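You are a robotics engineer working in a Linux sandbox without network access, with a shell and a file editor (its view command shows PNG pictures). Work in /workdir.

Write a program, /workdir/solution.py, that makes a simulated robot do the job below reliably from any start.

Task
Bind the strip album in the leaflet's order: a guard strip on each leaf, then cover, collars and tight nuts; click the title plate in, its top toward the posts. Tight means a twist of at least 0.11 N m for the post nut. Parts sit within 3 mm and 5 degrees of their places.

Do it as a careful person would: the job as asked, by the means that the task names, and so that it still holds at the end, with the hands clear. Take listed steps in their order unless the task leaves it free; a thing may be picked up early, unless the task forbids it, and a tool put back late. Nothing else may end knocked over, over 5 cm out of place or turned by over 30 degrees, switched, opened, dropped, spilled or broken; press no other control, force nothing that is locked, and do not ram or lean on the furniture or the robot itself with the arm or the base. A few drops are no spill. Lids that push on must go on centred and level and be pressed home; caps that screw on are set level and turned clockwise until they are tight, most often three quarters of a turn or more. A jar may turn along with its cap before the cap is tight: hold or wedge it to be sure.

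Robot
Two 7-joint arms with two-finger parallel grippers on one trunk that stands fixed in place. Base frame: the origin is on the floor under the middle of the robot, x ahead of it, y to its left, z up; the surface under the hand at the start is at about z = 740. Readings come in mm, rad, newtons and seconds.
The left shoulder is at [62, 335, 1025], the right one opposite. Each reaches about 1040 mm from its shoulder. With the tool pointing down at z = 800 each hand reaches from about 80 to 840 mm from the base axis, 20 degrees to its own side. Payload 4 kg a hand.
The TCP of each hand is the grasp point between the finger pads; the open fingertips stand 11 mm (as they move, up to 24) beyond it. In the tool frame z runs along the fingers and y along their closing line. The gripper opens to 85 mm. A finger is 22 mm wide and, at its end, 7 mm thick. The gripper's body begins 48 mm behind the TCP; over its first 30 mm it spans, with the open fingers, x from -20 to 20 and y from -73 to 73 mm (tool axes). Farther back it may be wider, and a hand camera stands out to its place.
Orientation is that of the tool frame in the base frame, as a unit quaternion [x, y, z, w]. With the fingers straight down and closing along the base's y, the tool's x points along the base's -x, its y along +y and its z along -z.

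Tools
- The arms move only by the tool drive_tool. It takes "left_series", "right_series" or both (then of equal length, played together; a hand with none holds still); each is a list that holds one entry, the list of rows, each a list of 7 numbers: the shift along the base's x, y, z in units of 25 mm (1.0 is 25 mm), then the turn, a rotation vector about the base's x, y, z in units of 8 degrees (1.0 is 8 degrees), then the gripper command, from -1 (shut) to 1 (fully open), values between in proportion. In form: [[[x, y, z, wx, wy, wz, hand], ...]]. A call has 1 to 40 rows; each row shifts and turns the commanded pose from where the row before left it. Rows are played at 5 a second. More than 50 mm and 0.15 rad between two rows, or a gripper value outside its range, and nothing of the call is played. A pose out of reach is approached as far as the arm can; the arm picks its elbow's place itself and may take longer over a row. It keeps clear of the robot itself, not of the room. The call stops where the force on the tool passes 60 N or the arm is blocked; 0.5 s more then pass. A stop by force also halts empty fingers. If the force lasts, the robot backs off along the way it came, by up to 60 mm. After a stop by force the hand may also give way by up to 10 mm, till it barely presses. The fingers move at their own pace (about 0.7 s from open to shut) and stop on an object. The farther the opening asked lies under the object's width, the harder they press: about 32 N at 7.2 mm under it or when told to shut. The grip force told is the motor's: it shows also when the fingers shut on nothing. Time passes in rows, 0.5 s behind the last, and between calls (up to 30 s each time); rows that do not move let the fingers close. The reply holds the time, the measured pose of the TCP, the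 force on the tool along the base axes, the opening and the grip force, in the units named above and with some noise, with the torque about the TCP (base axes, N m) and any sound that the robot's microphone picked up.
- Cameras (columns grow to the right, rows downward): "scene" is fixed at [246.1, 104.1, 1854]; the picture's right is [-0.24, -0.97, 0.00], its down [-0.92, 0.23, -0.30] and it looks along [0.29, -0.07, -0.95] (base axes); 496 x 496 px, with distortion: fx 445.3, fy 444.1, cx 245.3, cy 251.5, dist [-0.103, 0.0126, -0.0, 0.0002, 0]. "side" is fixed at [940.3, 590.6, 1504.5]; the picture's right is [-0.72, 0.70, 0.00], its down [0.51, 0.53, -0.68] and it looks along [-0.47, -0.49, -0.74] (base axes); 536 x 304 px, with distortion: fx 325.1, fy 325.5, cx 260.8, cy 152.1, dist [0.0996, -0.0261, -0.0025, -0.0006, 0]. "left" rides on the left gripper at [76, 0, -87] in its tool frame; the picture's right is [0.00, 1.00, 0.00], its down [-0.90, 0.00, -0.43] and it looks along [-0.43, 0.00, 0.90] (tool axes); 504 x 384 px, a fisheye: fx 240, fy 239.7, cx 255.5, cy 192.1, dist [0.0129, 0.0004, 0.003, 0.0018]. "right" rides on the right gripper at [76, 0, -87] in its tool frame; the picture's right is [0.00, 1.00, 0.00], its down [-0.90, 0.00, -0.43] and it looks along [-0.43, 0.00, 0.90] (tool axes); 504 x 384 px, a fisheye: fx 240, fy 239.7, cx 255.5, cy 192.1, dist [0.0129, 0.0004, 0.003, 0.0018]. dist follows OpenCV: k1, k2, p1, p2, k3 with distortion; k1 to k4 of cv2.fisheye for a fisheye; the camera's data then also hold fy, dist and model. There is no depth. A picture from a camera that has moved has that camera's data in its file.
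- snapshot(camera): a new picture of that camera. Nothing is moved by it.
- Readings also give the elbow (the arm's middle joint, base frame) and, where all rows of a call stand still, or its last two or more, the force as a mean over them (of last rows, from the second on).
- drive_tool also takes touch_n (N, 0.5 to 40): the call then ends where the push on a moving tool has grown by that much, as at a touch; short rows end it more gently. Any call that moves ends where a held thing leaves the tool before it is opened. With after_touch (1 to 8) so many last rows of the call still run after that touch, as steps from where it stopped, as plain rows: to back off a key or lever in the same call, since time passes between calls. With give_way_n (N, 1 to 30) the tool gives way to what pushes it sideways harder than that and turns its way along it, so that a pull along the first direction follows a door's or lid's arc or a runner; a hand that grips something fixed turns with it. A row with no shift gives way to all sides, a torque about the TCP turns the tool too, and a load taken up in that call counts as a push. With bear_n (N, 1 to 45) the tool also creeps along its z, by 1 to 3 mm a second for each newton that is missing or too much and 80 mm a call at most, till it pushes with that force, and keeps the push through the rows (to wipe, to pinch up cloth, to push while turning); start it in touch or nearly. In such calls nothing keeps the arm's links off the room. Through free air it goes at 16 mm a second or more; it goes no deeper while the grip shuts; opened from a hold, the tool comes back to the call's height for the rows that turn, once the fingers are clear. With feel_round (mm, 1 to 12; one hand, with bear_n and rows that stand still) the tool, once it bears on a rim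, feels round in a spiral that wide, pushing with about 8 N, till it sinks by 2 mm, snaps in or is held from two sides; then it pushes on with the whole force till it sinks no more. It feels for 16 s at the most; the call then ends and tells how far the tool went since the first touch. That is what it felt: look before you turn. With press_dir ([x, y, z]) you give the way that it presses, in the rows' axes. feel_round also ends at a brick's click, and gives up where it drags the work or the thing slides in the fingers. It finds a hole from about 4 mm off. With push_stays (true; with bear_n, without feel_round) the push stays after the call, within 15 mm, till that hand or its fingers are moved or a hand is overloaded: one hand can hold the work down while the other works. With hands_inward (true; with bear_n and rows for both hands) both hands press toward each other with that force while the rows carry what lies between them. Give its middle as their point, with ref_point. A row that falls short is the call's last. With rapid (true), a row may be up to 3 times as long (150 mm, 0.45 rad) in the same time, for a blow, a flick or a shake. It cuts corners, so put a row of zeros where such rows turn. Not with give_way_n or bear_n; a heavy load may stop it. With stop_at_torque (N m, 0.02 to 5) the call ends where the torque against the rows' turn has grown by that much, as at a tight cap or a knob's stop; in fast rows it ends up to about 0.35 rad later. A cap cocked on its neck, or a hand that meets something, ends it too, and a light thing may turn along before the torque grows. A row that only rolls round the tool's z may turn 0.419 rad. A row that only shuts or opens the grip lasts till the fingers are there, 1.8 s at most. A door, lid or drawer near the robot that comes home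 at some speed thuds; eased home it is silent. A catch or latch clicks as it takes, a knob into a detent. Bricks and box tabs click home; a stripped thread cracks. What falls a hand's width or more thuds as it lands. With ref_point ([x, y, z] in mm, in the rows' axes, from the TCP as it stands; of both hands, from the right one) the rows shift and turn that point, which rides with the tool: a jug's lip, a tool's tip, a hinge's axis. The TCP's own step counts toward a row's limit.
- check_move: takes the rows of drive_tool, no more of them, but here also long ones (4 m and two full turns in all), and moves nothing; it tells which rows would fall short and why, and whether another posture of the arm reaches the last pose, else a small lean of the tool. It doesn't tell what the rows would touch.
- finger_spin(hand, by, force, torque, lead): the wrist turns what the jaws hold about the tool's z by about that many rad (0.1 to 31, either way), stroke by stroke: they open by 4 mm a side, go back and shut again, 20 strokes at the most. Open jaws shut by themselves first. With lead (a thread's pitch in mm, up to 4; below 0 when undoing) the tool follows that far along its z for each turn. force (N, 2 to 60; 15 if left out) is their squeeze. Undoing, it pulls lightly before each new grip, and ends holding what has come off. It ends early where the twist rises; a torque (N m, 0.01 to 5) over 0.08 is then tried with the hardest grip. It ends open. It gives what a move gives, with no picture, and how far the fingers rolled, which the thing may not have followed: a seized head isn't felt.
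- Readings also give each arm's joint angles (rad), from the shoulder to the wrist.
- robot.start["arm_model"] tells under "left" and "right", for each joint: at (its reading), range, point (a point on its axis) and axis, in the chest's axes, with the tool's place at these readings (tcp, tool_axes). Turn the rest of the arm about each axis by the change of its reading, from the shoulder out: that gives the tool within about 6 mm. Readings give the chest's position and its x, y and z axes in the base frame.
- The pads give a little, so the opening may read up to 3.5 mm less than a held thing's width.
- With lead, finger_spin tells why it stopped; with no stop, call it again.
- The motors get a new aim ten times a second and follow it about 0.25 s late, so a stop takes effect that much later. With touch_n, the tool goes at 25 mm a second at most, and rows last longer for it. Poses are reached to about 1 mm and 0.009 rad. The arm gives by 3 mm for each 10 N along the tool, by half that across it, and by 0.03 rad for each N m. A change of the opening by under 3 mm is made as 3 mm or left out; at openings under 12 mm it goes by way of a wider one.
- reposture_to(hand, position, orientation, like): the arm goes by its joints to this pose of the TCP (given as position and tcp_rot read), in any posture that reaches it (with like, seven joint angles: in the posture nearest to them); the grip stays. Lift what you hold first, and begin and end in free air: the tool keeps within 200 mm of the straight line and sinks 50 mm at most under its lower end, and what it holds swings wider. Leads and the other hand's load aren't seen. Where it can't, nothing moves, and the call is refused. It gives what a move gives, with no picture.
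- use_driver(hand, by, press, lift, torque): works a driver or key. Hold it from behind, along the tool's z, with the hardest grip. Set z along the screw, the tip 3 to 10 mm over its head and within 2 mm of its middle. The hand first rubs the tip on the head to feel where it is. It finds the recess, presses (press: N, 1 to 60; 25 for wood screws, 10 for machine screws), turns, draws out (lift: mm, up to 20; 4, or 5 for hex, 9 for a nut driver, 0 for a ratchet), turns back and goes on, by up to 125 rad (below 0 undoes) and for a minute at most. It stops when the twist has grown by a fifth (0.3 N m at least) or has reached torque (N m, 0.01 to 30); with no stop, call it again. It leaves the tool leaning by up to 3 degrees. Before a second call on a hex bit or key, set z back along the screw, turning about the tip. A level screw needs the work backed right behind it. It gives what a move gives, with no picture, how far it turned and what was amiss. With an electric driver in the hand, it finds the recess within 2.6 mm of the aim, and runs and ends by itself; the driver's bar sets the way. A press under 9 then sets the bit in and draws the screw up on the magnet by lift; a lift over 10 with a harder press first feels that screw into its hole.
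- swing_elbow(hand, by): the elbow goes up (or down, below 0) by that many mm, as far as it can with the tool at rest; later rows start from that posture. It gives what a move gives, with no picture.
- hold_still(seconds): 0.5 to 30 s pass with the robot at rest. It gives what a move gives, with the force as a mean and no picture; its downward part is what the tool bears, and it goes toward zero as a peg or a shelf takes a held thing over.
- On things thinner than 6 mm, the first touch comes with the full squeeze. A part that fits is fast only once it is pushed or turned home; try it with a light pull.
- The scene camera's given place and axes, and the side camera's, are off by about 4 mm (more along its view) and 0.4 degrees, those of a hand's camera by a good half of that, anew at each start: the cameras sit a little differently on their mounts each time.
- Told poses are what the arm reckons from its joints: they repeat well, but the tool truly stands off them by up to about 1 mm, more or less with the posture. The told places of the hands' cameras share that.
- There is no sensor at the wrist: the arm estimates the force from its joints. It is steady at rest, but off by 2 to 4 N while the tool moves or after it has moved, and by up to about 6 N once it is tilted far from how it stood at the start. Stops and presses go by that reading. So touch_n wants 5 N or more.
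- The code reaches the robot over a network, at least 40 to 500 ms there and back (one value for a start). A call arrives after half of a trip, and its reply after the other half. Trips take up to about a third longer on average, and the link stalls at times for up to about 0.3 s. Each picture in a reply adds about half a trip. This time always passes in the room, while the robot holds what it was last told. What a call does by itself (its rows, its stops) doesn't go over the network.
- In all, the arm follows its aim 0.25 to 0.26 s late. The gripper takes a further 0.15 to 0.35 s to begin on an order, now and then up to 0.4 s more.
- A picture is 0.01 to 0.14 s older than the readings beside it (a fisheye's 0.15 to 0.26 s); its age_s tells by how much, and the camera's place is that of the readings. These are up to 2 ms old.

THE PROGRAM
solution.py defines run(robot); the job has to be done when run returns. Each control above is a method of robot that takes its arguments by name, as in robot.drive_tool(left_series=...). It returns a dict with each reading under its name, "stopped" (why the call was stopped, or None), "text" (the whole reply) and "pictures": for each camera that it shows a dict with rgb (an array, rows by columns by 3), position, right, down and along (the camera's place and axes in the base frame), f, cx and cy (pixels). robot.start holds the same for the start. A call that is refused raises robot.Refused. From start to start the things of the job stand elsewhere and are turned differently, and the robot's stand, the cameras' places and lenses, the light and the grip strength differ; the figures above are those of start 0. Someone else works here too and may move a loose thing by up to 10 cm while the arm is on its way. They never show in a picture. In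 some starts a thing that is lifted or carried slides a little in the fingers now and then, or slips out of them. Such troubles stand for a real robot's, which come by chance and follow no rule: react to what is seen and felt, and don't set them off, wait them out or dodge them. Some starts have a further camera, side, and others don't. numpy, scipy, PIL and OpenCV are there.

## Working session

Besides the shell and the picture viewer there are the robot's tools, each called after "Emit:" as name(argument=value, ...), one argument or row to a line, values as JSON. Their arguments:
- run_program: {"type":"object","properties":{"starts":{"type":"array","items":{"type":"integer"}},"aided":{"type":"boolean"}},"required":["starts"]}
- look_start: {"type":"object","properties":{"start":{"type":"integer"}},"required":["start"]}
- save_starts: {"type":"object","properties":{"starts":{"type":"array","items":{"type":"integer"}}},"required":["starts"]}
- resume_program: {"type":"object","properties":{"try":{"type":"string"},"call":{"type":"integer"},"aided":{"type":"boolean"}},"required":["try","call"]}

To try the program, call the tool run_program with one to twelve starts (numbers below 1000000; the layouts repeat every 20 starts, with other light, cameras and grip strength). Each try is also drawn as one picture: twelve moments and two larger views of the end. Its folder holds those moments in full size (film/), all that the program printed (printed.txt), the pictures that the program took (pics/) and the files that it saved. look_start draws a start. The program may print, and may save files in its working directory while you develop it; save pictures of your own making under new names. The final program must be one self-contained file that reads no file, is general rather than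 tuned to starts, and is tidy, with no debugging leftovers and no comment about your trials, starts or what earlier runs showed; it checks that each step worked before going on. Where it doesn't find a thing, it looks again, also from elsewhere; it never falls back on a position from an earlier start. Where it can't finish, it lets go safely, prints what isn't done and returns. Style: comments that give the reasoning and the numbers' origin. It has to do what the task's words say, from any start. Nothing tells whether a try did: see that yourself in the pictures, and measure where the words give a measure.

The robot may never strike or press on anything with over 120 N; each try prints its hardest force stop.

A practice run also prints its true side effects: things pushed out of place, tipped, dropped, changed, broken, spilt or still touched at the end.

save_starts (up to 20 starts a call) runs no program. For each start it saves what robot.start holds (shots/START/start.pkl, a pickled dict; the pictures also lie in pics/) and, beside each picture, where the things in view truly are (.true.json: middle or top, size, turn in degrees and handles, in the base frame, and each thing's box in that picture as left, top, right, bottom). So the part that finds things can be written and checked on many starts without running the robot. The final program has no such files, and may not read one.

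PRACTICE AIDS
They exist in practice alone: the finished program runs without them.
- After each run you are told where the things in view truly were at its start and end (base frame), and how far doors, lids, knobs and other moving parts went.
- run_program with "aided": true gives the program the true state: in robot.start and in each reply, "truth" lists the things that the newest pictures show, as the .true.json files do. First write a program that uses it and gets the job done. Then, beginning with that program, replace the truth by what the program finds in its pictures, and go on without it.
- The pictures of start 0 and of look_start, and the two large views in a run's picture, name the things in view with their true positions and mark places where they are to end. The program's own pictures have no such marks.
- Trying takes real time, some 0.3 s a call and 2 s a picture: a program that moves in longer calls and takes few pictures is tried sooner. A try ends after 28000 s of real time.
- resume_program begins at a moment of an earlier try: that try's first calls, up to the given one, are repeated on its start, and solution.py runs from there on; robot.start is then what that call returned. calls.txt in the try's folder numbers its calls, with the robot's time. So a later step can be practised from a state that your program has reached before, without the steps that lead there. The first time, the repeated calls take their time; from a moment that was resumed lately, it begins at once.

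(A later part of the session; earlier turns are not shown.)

```bash
cd /workdir; cp final_050.py solution.py; for d in $(ls -d runs/05[4-9]*); do echo $d; grep -E "STOOD|DROP|FETCHED|FAILED|TROUBLE|SETUP|DONE|STOPPED|wheel|topple|handed" $d/dev.txt | cut -c1-120; done
```

```text
runs/054_start18
48 132s FETCHED title plate 0
60 168s STOOD plate [541.0 -113.5 740.0 y-121.3 t0.0]
65 177s   wheel [542.7 -110.9 740.0 y-121.4 t0.0] 0.9 0.5
65 177s   topple [542.7 -110.9 740.0 y-121.4 t0.0] [542.7 -110.9 740.0 y-121.4 t0.0] 0 0
70 196s TROUBLE the title plate had to be laid flat first
75 210s   wheel [518.5 -156.6 740.0 y60.3 t0.0] 0.61 0.93
96 236s TROUBLE the title plate is not in the fingers
111 252s TROUBLE something is in the way of the title plate
134 284s TROUBLE the title plate had to be drawn clear first
139 291s   wheel [554.0 -178.6 740.0 y-4.9 t0.0] 0.45 0.62
152 317s   wheel [522.5 -148.9 740.0 y59.6 t0.0] 0.44 0.97
168 336s TROUBLE the title plate is not in the fingers
185 354s TROUBLE the title plate is not in the fingers
185 354s FAILED title plate
196 373s FETCHED guard strip 0
209 407s STOOD open 0 [615.3 -471.2 740.0 y69.5 t0.0]
215 425s   wheel [614.9 -471.9 740.0 y159.8 t0.0] 0.74 0.45
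215 425s   topple [614.9 -471.9 740.0 y159.8 t0.0] [614.9 -471.9 740.0 y159.8 t0.0] 0 0
220 444s TROUBLE the guard strip had to be laid flat first
230 458s FETCHED guard strip 1
243 489s STOOD posts 22 [412.2 -48.8 748.0 y-169.6 t0.0]
246 498s   topple [413.4 -53.5 754.9 y-79.5 t40.6] [413.4 -53.5 748.0 y100.5 t0.0] 0 90
runs/054_start47
47 121s FETCHED title plate 0
59 155s STOOD plate [393.1 -54.9 740.0 y-105.8 t0.0]
65 167s   wheel [395.5 -53.7 740.0 y74.0 t0.0] 0.88 0.52
65 167s   topple [395.5 -53.7 740.0 y74.0 t0.0] [395.5 -53.7 740.0 y74.0 t0.0] 0 90
70 183s TROUBLE the title plate had to be laid flat first
79 199s   wheel [381.7 6.7 740.0 y-80.9 t0.0] 0.14 0.48
99 227s FETCHED title plate 1
112 250s FETCHED guard strip 0
125 280s STOOD open 0 [397.6 -316.3 740.0 y-39.5 t0.0]
135 292s FETCHED guard strip 0
148 321s STOOD posts 28 [494.6 12.8 748.0 y-85.5 t0.0]
151 325s   topple [498.7 12.5 752.6 y4.6 t29.8] [498.7 12.5 748.0 y4.6 t0.0] 0 180
157 349s TROUBLE the guard strip had to be laid flat first
172 370s FETCHED guard strip 1
172 370s DONE
runs/054_start93
46 114s FETCHED title plate 0
58 149s STOOD plate [529.2 -310.2 740.0 y-136.5 t0.0]
63 157s   wheel [531.0 -309.8 740.0 y-137.5 t0.0] 0.9 0.66
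63 157s   topple [531.0 -309.8 740.0 y-137.5 t0.0] [531.0 -309.8 740.0 y-137.5 t0.0] 0 0
68 175s TROUBLE the title plate had to be laid flat first
89 207s   handed [0.4 -0.0 -27.8 -0.0 -0.0 -180.0] [-25.4 0.0 -26.9 0.0 0.0 0.0] 19.9 [-0.047, 1.065, -0.133, 2.166, -1.
111 251s FETCHED title plate 1
124 276s FETCHED guard strip 0
137 307s STOOD open 0 [502.0 -359.5 740.0 y127.8 t0.0]
142 314s   wheel [500.9 -358.5 740.0 y-142.5 t0.0] 0.71 0.47
142 314s   topple [500.9 -358.5 740.0 y-142.5 t0.0] [500.9 -358.5 740.0 y37.5 t0.0] 0 180
147 332s TROUBLE the guard strip had to be laid flat first
157 345s FETCHED guard strip 1
170 375s STOOD posts 15 [598.5 38.7 748.0 y-83.6 t0.0]
175 383s   wheel [595.7 53.1 748.0 y6.2 t0.0] 0.74 0.55
175 383s   topple [595.7 53.1 748.0 y6.2 t0.0] [595.7 53.1 748.0 y-173.8 t0.0] 0 270
180 404s TROUBLE the guard strip had to be laid flat first
191 417s FETCHED guard strip 1
191 417s DONE
```

```bash
cd /workdir && ls && ls src && wc -l src/* && grep -n "def topple" -A75 src/g_bench.py
```

```text
COL.pkl
FAR.pkl
LOAD.pkl
M.npy
MT.pkl
NUT.pkl
O.npy
PL.pkl
RIM.pkl
ROUND.pkl
SURV.pkl
TAKEN.pkl
TR.pkl
all.txt
base0.py
build.sh
cr.py
dev.py
e1.py
e2.py
e3.py
e4.py
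e_tmp.py
ed.py
ends.py
final_045.py
final_050.py
found.pkl
ids
last.sh
leafres.pkl
leafsets.pkl
lg.py
lib0.py
log.pkl
meas.py
mkround.py
mksurv.py
mont.py
mont2.py
nutviews.pkl
nutviews2.pkl
par.pkl
pics
plates.pkl
plates2.pkl
probe.py
q.py
q2.py
rp.py
runs
sh.py
shots
solution.py
src
src_014
src_021
src_023
src_031
src_035
src_036
src_039
src_040
src_044
src_049
src_050
src_old
st.py
st_021_start14_127.pkl
st_021_start172_56.pkl
st_021_start17_257.pkl
st_021_start18_91.pkl
st_023_start6_43.pkl
st_036_start61_312.pkl
st_036_start64_47.pkl
st_036_start73_640.pkl
start0
t1.py
t10.py
t11.py
t12.py
t13.py
t14.py
t15.py
t16.py
t17.py
t18.py
t19.py
t2.py
t20.py
t21.py
t22.py
t23.py
t24.py
t25.py
t26.py
t27.py
t28.py
t29.py
t3.py
t30.py
t31.py
t32.py
t33.py
t34.py
t35.py
t36.py
t4.py
t40.py
t41.py
t42.py
t43.py
t44.py
t45.py
t46.py
t5.py
t50.py
t51.py
t52.py
t53.py
t54.py
t55.py
t6.py
t7.py
t8.py
t9.py
t_a.py
t_b.py
t_c.py
t_d.py
t_deal.py
t_e.py
t_e2.py
t_face.py
t_face2.py
t_leaf.py
t_leaf2.py
t_leaf3.py
t_leaf4.py
t_leaf5.py
t_leaf6.py
t_leaf7.py
t_leaf8.py
t_lean.py
t_rim.py
t_rim2.py
t_rim3.py
t_rim4.py
t_rim5.py
t_steep.py
v
w.sh
x.sh
x1.py
x2.py
x3.py
x4.py
x5.py
x6.py
x7.py
xd.py
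xh.py
xh2.py
xn.py
xr.py
xr2.py
xs.py
xs2.py
xs259.py
xw.py
a_geo.py
b_view.py
c_edges.py
d_parts.py
d_sight.py
e_arm.py
f_album.py
g_bench.py
h_job.py
z_dev.py
    95 src/a_geo.py
   133 src/b_view.py
   168 src/c_edges.py
   119 src/d_parts.py
   257 src/d_sight.py
   222 src/e_arm.py
    48 src/f_album.py
   595 src/g_bench.py
   383 src/h_job.py
    49 src/z_dev.py
  2069 total
407:    def topple(self, kind, where):
408-        """Lays a part flat that stands on its edge with x out of its face, after which the step begins anew.
409-        Bearing on its top with 4 N, the shut fingertips slide it toward the roomier side, or off what it leans on.
410-        Then they push it over from behind, rising as they go so that it cannot slide."""
411-        def merit(hand):
412-            return min(room_around(hand, 0, self.obstacles()), 3) - apart(hand, where) / 10 - (arm.strain(hand) / 140) ** 6
413-
414-        def tips(x, z, yaw):
415-            return foot @ pose(x, 0, z + reach(0), yaw)
416-
417-        self.forget(kind, where)
418-        arm, levels, sides = self.nearest_arm(where), self.levels(kind, where), np.array([where, where @ FLIP])
419-        feet = np.array([levelled(side, min(levels)) for side in sides])
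420-        lack = sum(self.crowding(kind, feet @ pose(x, 0, 0, 90)).mean(1) for x in (20, 40))
421-        foot = feet[np.argmin(lack + 0.01 * self.overhang(feet @ pose(40)) + sides[:, 2, 0])]
422-        self.lying.insert(0, (kind, foot @ pose(35, 0, 0, 90)))
423-        x, z, yaw = max(itertools.product((0, 5, 9), [kind.width], range(0, 360, 90)), key=lambda way: merit(tips(*way)))
424-        note("  topple", fmt(where), fmt(foot), x, yaw)  # DEV
425-        self.travel(arm, tips(x, z + np.ptp(levels) + 5, yaw), gap=0)
426-        z += arm.feel(tips(x, z - 8, yaw), force=6, step=1.5) - 8
427-        arm.push(tips(x, z - 3, yaw), tips(x + 28, z - 3, yaw), tips(x + 28, z + 4, yaw), tips(6, z + 4, yaw), step=3)
428-        arm.feel(tips(6, z - 10, yaw), force=6)
429-        arm.push(tips(28, z, yaw))
430-        raise Trouble(f"the {kind.name} had to be laid flat first")
431-
432-    def drag_clear(self, arm, hand, kind, where):
433-        """Draws a part that cannot be gripped toward free room, the shut fingertips bearing on its face with 8 N.
434-        They feel for it anew in each third of the way, as it may slide off what it leans on."""
435-        self.forget(kind, where)
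436-        flat = levelled(where, min(self.levels(kind, where)))
437-        ways = [pose(*length * (flat @ pose(yaw=yaw))[:3, 0]) for length in (14, 21, 28) for yaw in range(0, 360, 30)]
438-        paths = np.array([[way @ flat, way @ way @ flat, way @ way @ way @ flat] for way in ways])
439-        lack = (self.crowding(kind, paths.reshape(-1, 4, 4)) ** 4).mean(1).reshape(-1, 3) ** 0.5
440-        repeats = np.array([sum(apart(old, end) < 22 for old in self.attempts[2::3]) for end in paths[:, 2]])
441-        best = np.argmin(lack @ (1, 1, 2) + 0.3 * repeats + 0.02 * self.overhang(paths[:, 2]))
442-        note("  drag", six(inv(flat) @ paths[best, 2]), lack[best].round(2))  # DEV
443-        self.attempts.append(paths[best, 2])
444-        self.lying.insert(0, (kind, paths[best, 1]))
445-        press = where @ pose(0, 0, kind.height + reach(0), yaw_of(inv(where) @ hand))
446-        self.travel(arm, press @ pose(z=12), gap=0)
447-        for _ in range(3):
448-            arm.feel(at_height(arm.aim, TABLE + reach(0) - 5), force=6, step=2)
449-            arm.push(pose(z=-7) @ arm.aim, pose(z=-7) @ ways[best] @ arm.aim)
450-            arm.push(pose(z=2) @ arm.pose)
451-
452-    def fetch(self, kind, takers, goal):
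453-        """Gets a part squarely into the hand of one of the takers. What can only be had askew, or by
454-        the other arm, is first set down at a better place."""
455-        def suits(spot):
456-            return apart(spot, arm.pose @ arm.held) > 30 and any(taker.margin(levelled(spot, CLEAR)) > 45 for taker in takers)
457-
458-        for _ in range(3):
459-            arm = self.pick(kind, takers, goal)
460-            if arm.load is not kind:
461-                arm = self.hand_over(arm, kind)
462-            leeway = 25 if kind.long and arm.margin(levelled(goal @ inv(arm.held), CLEAR)) > 0 else 7
463-            if kind is NUT and shows_hole(arm.look(), arm.pose @ arm.held):
464-                self.turn_over(arm)
465-            elif arm in takers and tilt_of(arm.held) < 2 and abs(arm.held[0, 3]) < leeway:
466-                return arm
467-            else:
468-                self.set_down(arm, suits)
469-        raise Trouble(f"the {kind.name} cannot be gripped squarely")
470-
471-    def hand_over(self, giver, kind):
472-        """Rights a flat part that fell on its face, and gives the arm that then has it. The hands roll till they
473-        point at each other, with their bodies 40 mm above the posts, and the empty one takes the part beside
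474-        the other's fingers. They roll on their way in and out, which keeps the elbows up."""
475-        def aside(arm):
476-            return middle @ pose(0, -250 * arm.side)
477-
478-        middle = pose(400, 0, 920, 180)
479-        taker = empty = next(arm for arm in self.arms if arm is not giver)
480-        self.travel(giver, aside(giver))
481-        if kind.long:
482-            giver.look_at_load()
```

```bash
cd /workdir && grep -n "def on_edge" -B2 -A45 src/g_bench.py; grep -n "def measure_on_edge" -A45 src/*
```

```text
391-        return self.set_down(arm)
392-
393:    def on_edge(self, kind, guess):
394-        """Looks from straight above whether a narrow part has fallen on its edge, and then gives its pose.
395-        Its overlap is 0.7 to 0.9 then; the album's own fittings may reach that too, and long edges come close."""
396-        arm, levels = self.nearest_arm(guess), self.levels(kind, guess)
397-        yaw = arm.easy_yaw(guess) if kind.round else yaw_of(min((guess, guess @ FLIP), key=arm.strain))
398-        self.travel(arm, self.in_front(pose(*guess[:2, 3], CLEAR, yaw) @ pose(70)), gap=85)
399-        view = arm.look()
400-        found = measure_on_edge(view, kind, guess, levels)
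401-        on_album = on_level(view, kind, found.pose, TABLE + SHOULDER)[:3, 3]
402-        fitting = any(outside(on_album, box, size[:2]) < 1 for box, size in self.album.fittings())
403-        flat = max(measure(view, kind, near, levels).support for near in (guess, found.pose @ pose(yaw=90)))
404-        note("  wheel", fmt(found.pose), round(found.support, 2), round(flat, 2))  # DEV
405-        return None if fitting or found.support < max(0.6 if kind.round else 0.7, flat) else found.pose
406-
407-    def topple(self, kind, where):
408-        """Lays a part flat that stands on its edge with x out of its face, after which the step begins anew.
409-        Bearing on its top with 4 N, the shut fingertips slide it toward the roomier side, or off what it leans on.
410-        Then they push it over from behind, rising as they go so that it cannot slide."""
411-        def merit(hand):
412-            return min(room_around(hand, 0, self.obstacles()), 3) - apart(hand, where) / 10 - (arm.strain(hand) / 140) ** 6
413-
414-        def tips(x, z, yaw):
415-            return foot @ pose(x, 0, z + reach(0), yaw)
416-
417-        self.forget(kind, where)
418-        arm, levels, sides = self.nearest_arm(where), self.levels(kind, where), np.array([where, where @ FLIP])
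419-        feet = np.array([levelled(side, min(levels)) for side in sides])
420-        lack = sum(self.crowding(kind, feet @ pose(x, 0, 0, 90)).mean(1) for x in (20, 40))
421-        foot = feet[np.argmin(lack + 0.01 * self.overhang(feet @ pose(40)) + sides[:, 2, 0])]
422-        self.lying.insert(0, (kind, foot @ pose(35, 0, 0, 90)))
423-        x, z, yaw = max(itertools.product((0, 5, 9), [kind.width], range(0, 360, 90)), key=lambda way: merit(tips(*way)))
424-        note("  topple", fmt(where), fmt(foot), x, yaw)  # DEV
425-        self.travel(arm, tips(x, z + np.ptp(levels) + 5, yaw), gap=0)
426-        z += arm.feel(tips(x, z - 8, yaw), force=6, step=1.5) - 8
427-        arm.push(tips(x, z - 3, yaw), tips(x + 28, z - 3, yaw), tips(x + 28, z + 4, yaw), tips(6, z + 4, yaw), step=3)
428-        arm.feel(tips(6, z - 10, yaw), force=6)
429-        arm.push(tips(28, z, yaw))
430-        raise Trouble(f"the {kind.name} had to be laid flat first")
431-
432-    def drag_clear(self, arm, hand, kind, where):
433-        """Draws a part that cannot be gripped toward free room, the shut fingertips bearing on its face with 8 N.
434-        They feel for it anew in each third of the way, as it may slide off what it leans on."""
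435-        self.forget(kind, where)
436-        flat = levelled(where, min(self.levels(kind, where)))
437-        ways = [pose(*length * (flat @ pose(yaw=yaw))[:3, 0]) for length in (14, 21, 28) for yaw in range(0, 360, 30)]
438-        paths = np.array([[way @ flat, way @ way @ flat, way @ way @ way @ flat] for way in ways])
src/d_sight.py:200:def measure_on_edge(view, kind, guess, levels):
src/d_sight.py-201-    """A narrow part within 30 mm of a guess that stands on its edge, as a level pose with x out of its face.
src/d_sight.py-202-    Edges alone would also fit a rail, so the support is the overlap. A nut's dome counts as 2 mm of rim."""
src/d_sight.py-203-    radius, half, finds = kind.width / 2, min(kind.height, 10) / 2, []
src/d_sight.py-204-    section = rectangle(half, -kind.length / 2, kind.length / 2, radius, -1)
src/d_sight.py-205-    if kind.round:
src/d_sight.py-206-        model, pitches, sigma = partial(wheel_edges, radius, half), [90], [0.3, 3, 3, 15, 0, 0]
src/d_sight.py-207-    else:
src/d_sight.py-208-        model, pitches, sigma = partial(outline, section, kind.width), (0, 18, -18) if kind.long else [0], [3, 3, 0.3, 0, 0, 5]
src/d_sight.py-209-    for z, tone in itertools.product(levels, [brass, gleam] if kind.tone is brass else [kind.tone]):
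src/d_sight.py-210-        flat, shaded = levelled(guess, z), view.toned(tone)
src/d_sight.py-211-        scores = score_map(view, section, flat, (30, 30), np.arange(0, 180, min(10, 210 / kind.length)), 1.5, tone)
src/d_sight.py-212-        for pitch in pitches:
src/d_sight.py-213-            rough = peak(*scores, flat, 1.5)[1] @ twist([0, 0, radius, 0, pitch, 0])
src/d_sight.py-214-            where = fit([shaded], model, rough, sigma, (5, 4, 3, 3)).pose
src/d_sight.py-215-            silhouette = apply(where, model(apply(inv(where), view.pose[:3, 3]))[:, POINT])
src/d_sight.py-216-            finds.append(Fit(levelled(where, z), overlap(shaded, silhouette), len(silhouette)))
src/d_sight.py-217-    return max(finds, key=lambda found: found.support)
src/d_sight.py-218-
src/d_sight.py-219-
src/d_sight.py-220-def shows_mark(view, mark, part):
src/d_sight.py-221-    """Whether a part has some edges on top, either way round. They have a support of 0.7 or more; grain gives 0.2."""
src/d_sight.py-222-    note('  mark', [round(float(fit([view], lambda eye: mark, where, [1.5, 1.5, 0, 0, 0, 1]).support), 2) for where in (part, part @ FLIP)])  # DEV
src/d_sight.py-223-    return any(fit([view], lambda eye: mark, where, [1.5, 1.5, 0, 0, 0, 1]).support > 0.45 for where in (part, part @ FLIP))
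src/d_sight.py-224-
src/d_sight.py-225-
src/d_sight.py-226-def shows_hole(view, nut):
src/d_sight.py-227-    """Whether a nut is upside down. Its hole is at least a third darker than any point of a ring
src/d_sight.py-228-    around it; the sheen of its dome has no such spot."""
src/d_sight.py-229-    face = cv2.GaussianBlur(view.plan(nut @ pose(z=10), (9, 9), 0.5)[0][..., :2].mean(2), (0, 0), 1.5)
src/d_sight.py-230-    around = cv2.erode(face, cv2.circle(np.zeros((19, 19), np.uint8), (9, 9), 9, 1))
src/d_sight.py-231-    return (face < 0.83 * around)[12:-12, 12:-12].any()
src/d_sight.py-232-
src/d_sight.py-233-
src/d_sight.py-234-# The main strokes of the title "COIL STRIPS" on the plate's face, as x0, y0, x1, y1.
src/d_sight.py-235-TITLE = [(x, -2, x, 2) for x in (-22, -16.6, -13, -10.6, -7.7, 3.7, 7.6, 10, 12.8, 15.7)] + [
src/d_sight.py-236-    (-7.7, -2.2, -5, -2.2), (-2, 1, 0.6, -1), (2, 2.2, 5.5, 2.2), (17.8, 0.5, 17.8, 2), (19.6, 1, 22.2, -1)]
src/d_sight.py-237-
src/d_sight.py-238-
src/d_sight.py-239-def uprightness(view, plate):
src/d_sight.py-240-    """By how much better the title reads with its top toward the plate's y than the other way.
src/d_sight.py-241-    The letters show darker or brighter than the brass, with what it mirrors, so each quarter
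src/d_sight.py-242-    of the title is matched in the shading that suits it."""
src/d_sight.py-243-    def detail(image):
src/d_sight.py-244-        return cv2.GaussianBlur(image, (0, 0), 1) - cv2.GaussianBlur(image, (0, 0), sigmaX=6, sigmaY=1)
src/d_sight.py-245-
```

```bash
cd /workdir && sed -n 1,392p src/g_bench.py
```

```text
# ---------------------------------------------------------------- the table and the loose parts

# The fingers open by this much more than a part's width; the parts on a rack lie 30 mm apart.
OPEN = 10.0
# A grip: the hand's pose, the width between the pads, and the opening before they close.
Grip = namedtuple("Grip", "hand width gap")


def room_around(hand, gap, boxes):
    """The room between a hand and some boxes, up to 15 mm. The fingers, their links, the camera,
    the gripper's body and the wrist are taken as balls: x, y, z and radius."""
    tip, y = reach(gap), gap / 2
    finger = [(x, y + 3.5, 4 - tip, 4) for x in (-7.5, 0, 7.5)] + [(x, y + 5, 18 - tip, 6) for x in (-6, 6)]
    finger = np.array(finger + [(0, y + 8, 32 - tip, 12), (0, y + 24, 52 - tip, 18), (0, 53, 66, 22)])
    balls = np.vstack([finger, finger * (1, -1, 1, 1), [(-80, 0, 95, 28), (0, 0, 100, 42), (0, 0, 160, 48), (0, 0, 230, 55)]])
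    centres = apply(hand, balls[:, :3])
    return min([15.0] + [(outside(centres, *box) - balls[:, 3]).min() for box in boxes])


class Bench:
    """Knows where the loose parts lie and what stands in the way, and moves the arms among them."""

    def __init__(self, robot, wanted):
        self.robot, self.wanted = robot, Counter(wanted)
        self.arms = [Arm(robot, "right"), Arm(robot, "left")]
        self.leaflet = self.album = None
        self.lying, self.rails, self.bars, self.slots = [], [], [], []
        self.surveys, self.attempts = 0, []

    # -------- getting about

    def in_front(self, where):
        """A pose drawn back to 35 mm before the leaflet's foot, where a hand can turn with a leaf in it."""
        if self.leaflet is None:
            return where
        depth = max(0.0, apply(inv(self.leaflet), where[:3, 3])[0] + 35)
        return pose(*-depth * self.leaflet[:3, 0]) @ where

    def _cross(self, arm, target):
        """Up, across and down."""
        start, end = (at_height(t, max(arm.safe_height(), t[2, 3])) for t in (arm.aim, target))
        near = apart(start, end) < 8 and abs(wrap(yaw_of(start) - yaw_of(end))) < 8
        way = [] if near else [start, self.in_front(start), self.in_front(end), end]
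        arm.go(*way, target, step=30 if arm.load else 45)

    def park(self, arm):
        """Beside the trunk, out of the other arm's way and of the fixed camera's view."""
        place = pose(300, 520 * arm.side, 950, 180)
        if apart(arm.pose, place) > 10:
            self._cross(arm, place)
            arm.untwist_shoulder()

    def travel(self, arm, target, gap=None):
        for other in self.arms:
            if other is not arm:
                self.park(other)
        if gap is not None and gap != arm.order:
            if arm.aim[2, 3] < CLEAR - 5:
                arm.go(at_height(arm.aim, CLEAR))
            arm.order = gap
        self._cross(arm, target)
        if gap is not None and abs(arm.gap - gap) > 3:
            arm.jaws(gap)

    def nearest_arm(self, where):
        """The arm that is at work already, if it reaches there."""
        above = levelled(where, CLEAR)
        return min(self.arms, key=lambda arm: apart(arm.pose, where) + 100 * max(0.0, -arm.margin(above)))

    def view_of(self, where, height=CLEAR):
        """A look from above a pose, along it, with the fingers out of the picture's middle."""
        arm, above = self.nearest_arm(where), levelled(where, height)
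        turns = [t for t in (above, above @ FLIP) if arm.strain(t) < 150]
        self.travel(arm, min(turns, key=lambda t: abs(arm.winding(t) - arm.wrist)), gap=85)
        return arm.look()

    # -------- searching

    def known(self, kind):
        return [where for other, where in self.lying if other.name == kind.name]

    def forget(self, kind, where, within=20):
        self.lying = [(k, w) for k, w in self.lying if k.name != kind.name or apart(w, where) > within]

    def leaflet_shade(self):
        """The leaflet and what it hides from the cameras. Its drawings show the very parts sought."""
        return self.leaflet @ pose(145), (300, 430)

    def survey(self):
        """Sweeps the table with both hands' cameras and notes where the parts still wanted lie.
        Gives the less likely places as well. Each survey looks from elsewhere than the one before."""
        x, z, yaw, stops = ((500, 1000, -90, (40, 220, 400)), (470, 980, 90, (100, 280, 460)),
                            (600, 980, -90, (0, 170, 340)))[self.surveys % 3]
        self.surveys, views = self.surveys + 1, []
        for arm in self.arms:
            for y in stops:
                self.travel(arm, pose(x, y * arm.side, z, yaw * arm.side), gap=85)
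                views.append(arm.look())
            self.park(arm)
        views.append(View(self.robot.snapshot(camera="scene")["pictures"]["scene"]))
        if self.leaflet is None:
            self.leaflet = find_leaflet(views)
            note("leaflet", fmt(self.leaflet))  # DEV
        # The large kinds come first, so that their prints are not taken for strips or collars.
        taken = [self.leaflet_shade()] + (self.album.boxes() if self.album else [])
        middle, half = pose(570, 0, TABLE), (330, 510)
        leaves = [kind for kind in LEAVES if self.wanted[kind]]
        self.lying, doubtful = leaves and find_leaves(leaves, views, middle @ pose(z=RAIL), half, taken), []
        for kind in (BOARD, COVER, STRIP, PLATE, COLLAR, NUT):
            if self.wanted[kind]:
                finds = find(kind, views, middle @ pose(z=kind.base), half, self.wanted[kind] + 2,
                             taken + [(where, other.size) for other, where in self.lying])
                for rank, (merit, where) in enumerate(finds):
                    (self.lying if merit > 0.5 and rank < self.wanted[kind] else doubtful).append((kind, where))
                note("survey", kind.name, [(round(float(m), 2), fmt(w)) for m, w in finds])  # DEV
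        # What is hard to reach is left till last, when there are emptied slots to set it down on.
        self.lying.sort(key=lambda part: all(arm.margin(levelled(part[1], TABLE + 30)) < 5 for arm in self.arms))
        return doubtful

    def note_racks(self):
        """The racks follow from the parts laid out on them: two rails under each, and a low
        cross bar under the outer side of a leaf that has no neighbour 86 mm further on."""
        self.slots = [where for kind, where in self.lying if kind.long]
        for kind, where in self.lying:
            for side in (1, -1) if kind.base else ():
                rail = where @ pose(side * (18 if kind in (COVER, PLATE) else 32))
                self.rails.append((levelled(rail, TABLE), (10, kind.width + 40, RAIL)))
                if kind in LEAVES and all(apart(where @ pose(0, side * 86), other) > 20 for _, other in self.lying):
                    self.bars.append(apply(where, (0, side * 27, 0)))

    def look_around(self, kind, spot):
        """Places within 140 mm of a spot where a part may lie: on the table, on a rack or on the album."""
        arm, views = self.nearest_arm(spot), []
        above = pose(*spot[:2, 3], 940, arm.easy_yaw(spot))
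        for offset in ((10, -70), (90, 0), (10, 70)):
            self.travel(arm, self.in_front(above @ pose(*offset)), gap=85)
            views.append(arm.look())
        taken = [(where, np.minimum(other.size, 30)) for other, where in self.lying if other.name != kind.name]
        taken.append(self.leaflet_shade())
        areas = [(pose(*spot[:2, 3], TABLE + kind.base), (140, 140))]
        if self.album:
            taken += [] if kind.long else self.album.fittings()
            areas.append((self.album.pose @ pose(z=self.album.height()), (140, 140) if kind.long else (80, 35)))
        kinds = [other for other in LEAVES if other is kind or self.wanted[other]]
        leaves = [leaf for area in areas if kind in LEAVES for leaf in find_leaves(kinds, views, *area, taken)]
        finds = sorted((f for area in areas for f in find(kind, views, *area, 2, taken)), key=lambda f: -f[0])
        note("around", kind.name, [(round(float(m), 2), fmt(w)) for m, w in finds])  # DEV
        return [where for other, where in leaves if other is kind] or [where for merit, where in finds[:3] if merit > 0.4]

    def guesses(self, kind):
        """Where a part may lie: where it was last seen, near there, anywhere on the table, or on the album."""
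        for last_seen in self.known(kind)[:1]:
            yield last_seen
            yield from self.look_around(kind, last_seen)
        self.survey()
        yield from self.known(kind)
        if self.album:
            yield from self.look_around(kind, self.album.pose)
        doubtful = self.survey()
        yield from self.known(kind) + [where for other, where in doubtful if other is kind]

    def levels(self, kind, where):
        """The heights on which a part may rest at a place. One with holes may hang on the posts' shoulders."""
        beside = outside(where[:3, 3], self.album.pose, BOARD.size[:2]) if self.album else np.inf
        levels = [0, RAIL] if beside > 0 else []
        if beside < 20:
            levels += [self.album.height()] + ([] if kind in (PLATE, NUT) else [SHOULDER])
        return [TABLE + level for level in levels]

    # -------- picking up and setting down

    def obstacles(self):
        """Boxes of all that is known to stand on the table. The leaflet's has 10 mm to spare."""
        boxes = [(where, kind.size) for kind, where in self.lying] + self.rails
        boxes.append((self.leaflet @ SHEET @ pose(0, 150, -15), (440, 310, 20)))
        return boxes + (self.album.boxes() if self.album else [])

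    def hover(self, hand, gap, least):
        """The nearest pose, at least so far back from a grip, at which the hand is free."""
        boxes = [(box, size) for box, size in self.obstacles() if apart(box, hand) < 200]
        for back in itertools.count(least, 5):
            above = hand @ pose(z=back)
            if above[2, 3] >= CLEAR or room_around(above, gap, boxes) > 2:
                return above

    def fingertips(self, kind, where):
        """Where the middle between the fingertips goes in a part's frame, the width they hold, and their opening.
        They cannot catch a leaf's 2 mm hinge unless they reach below it; where they cannot, a leaf is taken by
        its body, with one fingertip on the hinge. A rack's cross bar juts 3 mm out from under its leaf; the
        hand goes to that side, and its inner finger pushes the leaf out over the bar."""
        if abs(where[2, 3] - TABLE - RAIL) < 2 and tilt_of(where) < 1 and not self.attempts:
            bars = [apply(inv(where), bar) for bar in self.bars if kind in LEAVES]
            aside = sum(5.5 * np.sign(y) for x, y, _ in bars if abs(x) < 40 and 15 < abs(y) < 39)
            return (0, aside, kind.bite), kind.width, kind.width + OPEN + 2 * abs(aside)
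        if kind in LEAVES and (self.attempts or where[2, 1] < 0.08):
            return (0, (BODY - kind.width) / 2, 0), BODY, BODY + OPEN
        return (0, 0, -2.5 if kind.long or self.attempts else kind.bite), kind.width, kind.width + OPEN

    def grips(self, kind, where, lean):
        """Grips across a part with a lean to any side, each with the bite that the table costs it.
        The fingers cope with a part that is rolled by 8 degrees against them, unless that lifts a hinge
        against a fingertip; the hand takes up the rest."""
        tips, width, gap = self.fingertips(kind, where)
        roll = roll_of(where)
        skew = np.clip(roll, -8, 8 if width == kind.width else 2)
        flat = levelled(where) @ twist([0, 0, 0, roll - skew, 0, 0]) @ pose(z=-abs(np.radians(skew)) * kind.width / 2)
        ways = np.radians(np.arange(0, 360, 45)) if lean else [0]
        for yaw, way in itertools.product(range(0, 360, 15 if kind.round else 180), ways):
            hand = flat @ pose(*tips, yaw) @ twist([0, 0, 0, lean * np.cos(way), lean * np.sin(way), 0])
            # A leaning hand goes lower, to give its higher finger the full bite, till the open fingers meet the table.
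            low_corner = hand[2, 3] - np.abs(hand[2, :2]) @ (11, gap / 2 + 7) + reach(width) - reach(gap)
            lift = max(-abs(flat[:3, 2] @ hand[:3, 1]) * width / 2, TABLE - 0.3 - low_corner)
            yield Grip(pose(z=lift) @ hand @ pose(z=reach(width)), width, gap), max(0.0, lift + min(0.0, tips[2]))

    def hidden(self, kind, where, camera):
        """The share of a part's outline that the album hides from a camera."""
        if self.album is None:
            return 0.0
        box, size = self.album.boxes()[0]
        return behind_box(apply(inv(box) @ where, kind.contour[:, POINT]), (inv(box) @ camera)[:3, 3], size, 0).mean()

    def plan_grip(self, kind, where, takers, goal):
        """The best arm and grip. It should leave 5 mm of room, let the camera see the part, spare the wrist
        here and at the goal, and differ from grips that failed. The hand leans, or takes a long part off
        its middle, only for reach or for room."""
        def oddness(shift, lean):
            return (12 + lean if lean else 0) + (7 + abs(shift) / 5 if shift else 0)

        lowest = where[2, 3] - kind.dip(where) * (tilt_of(where) > 1)
        boxes = [(box, size) for box, size in self.obstacles() if apart(box, where) < 400
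                 and (box[2, 3] + size[2] > lowest + 3) and (size != kind.size or apart(box, where) > 20)]
        shifts = (0, 20, -20, 40, -40, 58, -58) if kind.long else (0, 10, -10, 20, -20) if kind is PLATE else [0]
        options = []
        for shift, lean in sorted(itertools.product(shifts, (0, 3, 6, 9, 12, 16)), key=lambda way: oddness(*way)):
            if options and min(option[0] for option in options) < oddness(shift, lean):
                break
            for grip, lost_bite in self.grips(kind, where @ pose(shift), lean):
                hand = grip.hand
                arms = [arm for arm in self.arms if arm.margin(hand) > 1 and arm.strain(hand) < 155]
                if not arms:
                    continue
                repeats = sum(apart(old, hand) < 10 and abs(old[:3, 1] @ hand[:3, 1]) > 0.9 for old in self.attempts)
                room = room_around(hand, grip.gap, boxes)
                cost = oddness(shift, lean) + max(17 - 3 * room, 3 - room / 5) + 5 * lost_bite + 9 * repeats
                cost += 60 * self.hidden(kind, where, hand @ pose(z=40) @ arms[0].mount)
                for arm in arms:
                    strain = max(arm.strain(hand), 0 if kind.round else arm.strain(goal @ inv(where) @ hand))
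                    ease = (strain / 60) ** 2 - 0.005 * arm.side * where[1, 3] + (0 if arm in takers else 12)
                    there = apart(arm.pose, hand) < 45 and arm.pose[:3, 1] @ hand[:3, 1] > 0.99
                    options.append((cost + ease - there, arm, grip))
        if not options:
            raise OutOfReach
        note("  plan", *[(o[1].name, fmt(o[2].hand), six(inv(where) @ o[2].hand), round(float(o[0]), 1), o[2].gap) for o in [min(options, key=lambda o: o[0])]][0])  # DEV
        return min(options, key=lambda option: option[0])[1:]

    def title_lead(self, arm, plate):
        """How surely the title's top is toward the plate's y. It reads best from low down, with the
        camera above it: that gives a lead of 0.2 to 0.3. Further views bring other reflections."""
        near_album = apart(plate, self.album.pose) < 220
        tips = TABLE + (POST_TOP + 8 if near_album else RAIL + PLATE.height + 4)
        above = min((plate, plate @ FLIP), key=lambda t: abs(arm.winding(t) - arm.wrist))
        lead = 0.0
        for offset in ((50, 0), (25, 0), (40, 20), (40, -20)):
            arm.go(levelled(above @ pose(*offset), tips + reach(arm.gap)))
            view = arm.look()
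            lead += uprightness(view, match(view, PLATE, [plate], [2, 1, 0.3, 0, 0, 1]).pose)
            note("  title", round(float(lead), 2))  # DEV
            if abs(lead) > 0.17:
                break
        return lead

    def is_another(self, view, kind, where):
        """Whether a fit is on a part's other side or on its like: on a leaf of another colour that is known to lie
        there, or on what sits on a post with a collar. A nut there may be screwed on, and would lift the album."""
        placed = [(other, self.album.pose @ seat) for other, seat in self.album.parts] if self.album else []
        if kind.round:
            on_post = on_level(view, kind, where, TABLE + (61 if kind is NUT else 51))
            return any(other is COLLAR and apart(place, on_post) < 8 for other, place in placed)
        if kind in LEAVES:
            rivals = [other for other, place in self.lying + placed[-2:] if other in LEAVES and apart(place, where) < 25]
            return min([kind] + rivals, key=lambda leaf: hue_error(view, leaf, where)) is not kind
        if kind in BACKS.values():
            return hue_error(view, kind, where) > 35 or any(shows_mark(view, mark, where) for mark in (PRINT, RECESS))
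        return kind is COVER and not shows_mark(view, RECESS, where)

    def approach(self, kind, guess, takers, goal):
        """Brings a hand above a part, looking from aside and then from close above. The two looks agree
        only on the right level and if the part lies still. Gives the plan for the grip and the part's kind
        and pose, or None if the part is not there. A plate without a title lies on its face."""
        def look_from(place, near):
            self.travel(arm, place, gap)
            view = arm.look()
            found = measure(view, kind, near, self.levels(kind, near))
            if kind.long and (found.support < FOUND or self.is_another(view, kind, found.pose)):
                found = measure_leaning(view, kind, near, self.levels(kind, near))
            self.forget(kind, near)
            # Glare may wipe out a third of a nut's outline.
            if found.support < (0.57 if kind is NUT else FOUND) or self.is_another(view, kind, found.pose):
                return view, None
            self.forget(kind, found.pose)
            self.lying.insert(0, (kind, found.pose))
            # The floor keeps a finger off the low edge of a strip that leans by more than 22 degrees.
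            if kind is STRIP and abs(roll_of(found.pose)) > 22 and found.pose[2, 3] < min(self.levels(kind, found.pose)) + 11:
                self.topple(kind, found.pose @ pose(0, 0, kind.height / 2, 90))
            return view, found.pose

        for _ in range(3):
            arm, (hand, _, gap) = self.plan_grip(kind, guess, takers, goal)
            aside, first = look_from(self.in_front(at_height(hand @ pose(35), max(CLEAR, hand[2, 3] + 50))), guess)
            if first is None:
                return None
            arm, (hand, _, gap) = self.plan_grip(kind, first, takers, goal)
            above, guess = look_from(self.hover(hand, gap, 40 - min(0, kind.bite)), first)
            if guess is None:
                return None
            if not kind.long:
                pairs = [(on_level(aside, kind, first, z), on_level(above, kind, guess, z)) for z in self.levels(kind, guess)]
                first, guess = min(pairs, key=lambda pair: apart(*pair) + 0.5 * (pair[0][2, 3] != TABLE + kind.base))
            note("  agree", fmt(guess), round(apart(first, guess), 1))  # DEV
            if apart(first, guess) < 2 and (kind is STRIP or kind.round or first[:3, 0] @ guess[:3, 0] > 0.99):
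                lead = self.title_lead(arm, guess) if kind is PLATE else 1
                where = guess if lead > 0 else guess @ FLIP
                return (*self.plan_grip(kind, where, takers, goal), kind if abs(lead) > 0.15 else BACKS[kind], where)
        return None

    def pick(self, kind, takers, goal):
        """Finds a part, grips it and gives the arm. After two grips that failed, the part is drawn clear instead."""
        for guess in self.guesses(kind):
            leaning = self.against_posts(kind, guess) if kind in LEAVES + [COVER] else None
            if leaning is not None:
                guess = self.lay_flat(kind, leaning)
            with suppress(OutOfReach):
                plan = self.approach(kind, guess, takers, goal)
                if not plan and kind in LEAVES + [COVER]:
                    plan = self.approach(BACKS[kind], guess, self.arms, goal)
                if plan:
                    break
            self.forget(kind, guess)
            standing = self.on_edge(kind, guess) if kind in (STRIP, PLATE, COLLAR, NUT) else None
            if standing is not None:
                self.topple(kind, standing)
        else:
            raise Trouble(f"no {kind.name} is to be seen within reach")
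        arm, (hand, width, gap), kind, where = plan
        if len(self.attempts) % 3 == 2:
            self.drag_clear(arm, hand, kind, where)
            raise Trouble(f"the {kind.name} had to be drawn clear first")
        self.attempts.append(hand)
        self.travel(arm, self.hover(hand, gap, kind.height - kind.bite + 12), gap)
        # Fingers that land on something still hold the part if they cover about half of its side.
        if arm.feel(hand) > 1.5:
            if apply(inv(where) @ arm.pose, -reach(width) * UP)[2] > 0.55 * kind.height:
                raise Trouble(f"something is in the way of the {kind.name}")
            arm.ease()
        self.forget(kind, where)
        arm.grip(kind, where, width)
        self.attempts = []
        return arm

    def against_posts(self, kind, guess):
        """Looks from the album's front whether a part that fell there has slid off the posts' tips and
        stands against them, and then gives its pose. Above 35 degrees no finger gets under its low edge."""
        album = self.album
        if outside(guess[:3, 3], album.pose, BOARD.size[:2]) > 20:
            return None
        view = self.view_of(album.pose @ pose(0, -70), CLEAR + 10)
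        found = measure_leaning(view, kind, album.pose @ twist([0, 5, album.height() + 26, 68, 0, 0]), [TABLE + album.height()])
        note("  posts", fmt(found.pose), six(inv(album.pose) @ found.pose), round(found.support, 2))  # DEV
        steep = roll_of(found.pose) > 35 and outside(found.pose[:3, 3], album.pose, BOARD.size[:2]) < 0
        return found.pose if found.support and steep else None

    def lay_flat(self, kind, where):
        """Pinches a steep part by the upper half of its faces, the hand leaning with it as far as its reach allows.
        Set down 30 degrees off upright, the part tips onto its back. Gives the pose in which it will then lie."""
        def lack(way):
            arm, hand = way
            return max(0.0, -arm.margin(hand @ pose(z=40))) - tilt_of(hand) / 10 + apart(arm.pose, hand) / 1000

        hands = [levelled(where @ pose(0, 13, kind.height / 2)) @ twist([0, 0, 0, -lean, 0, 0]) @ pose(z=reach(kind.height) - 10)
                 for lean in np.linspace(0, min(40, 90 - tilt_of(where)), 9)]
        arm, hand = min(itertools.product(self.arms, hands), key=lack)
        flat = hand @ twist([0, 0, -reach(kind.height) - 3 - kind.width / 2, 30, 0, 0]) @ pose(0, kind.width / 2)
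        hand = min((hand, hand @ FLIP), key=arm.strain)
        self.travel(arm, hand @ pose(z=40), gap=36)
        arm.feel(hand)
        self.forget(kind, where, 100)
        arm.grip(kind, where, kind.height)
        arm.held = inv(hand) @ flat
        return self.set_down(arm)
```

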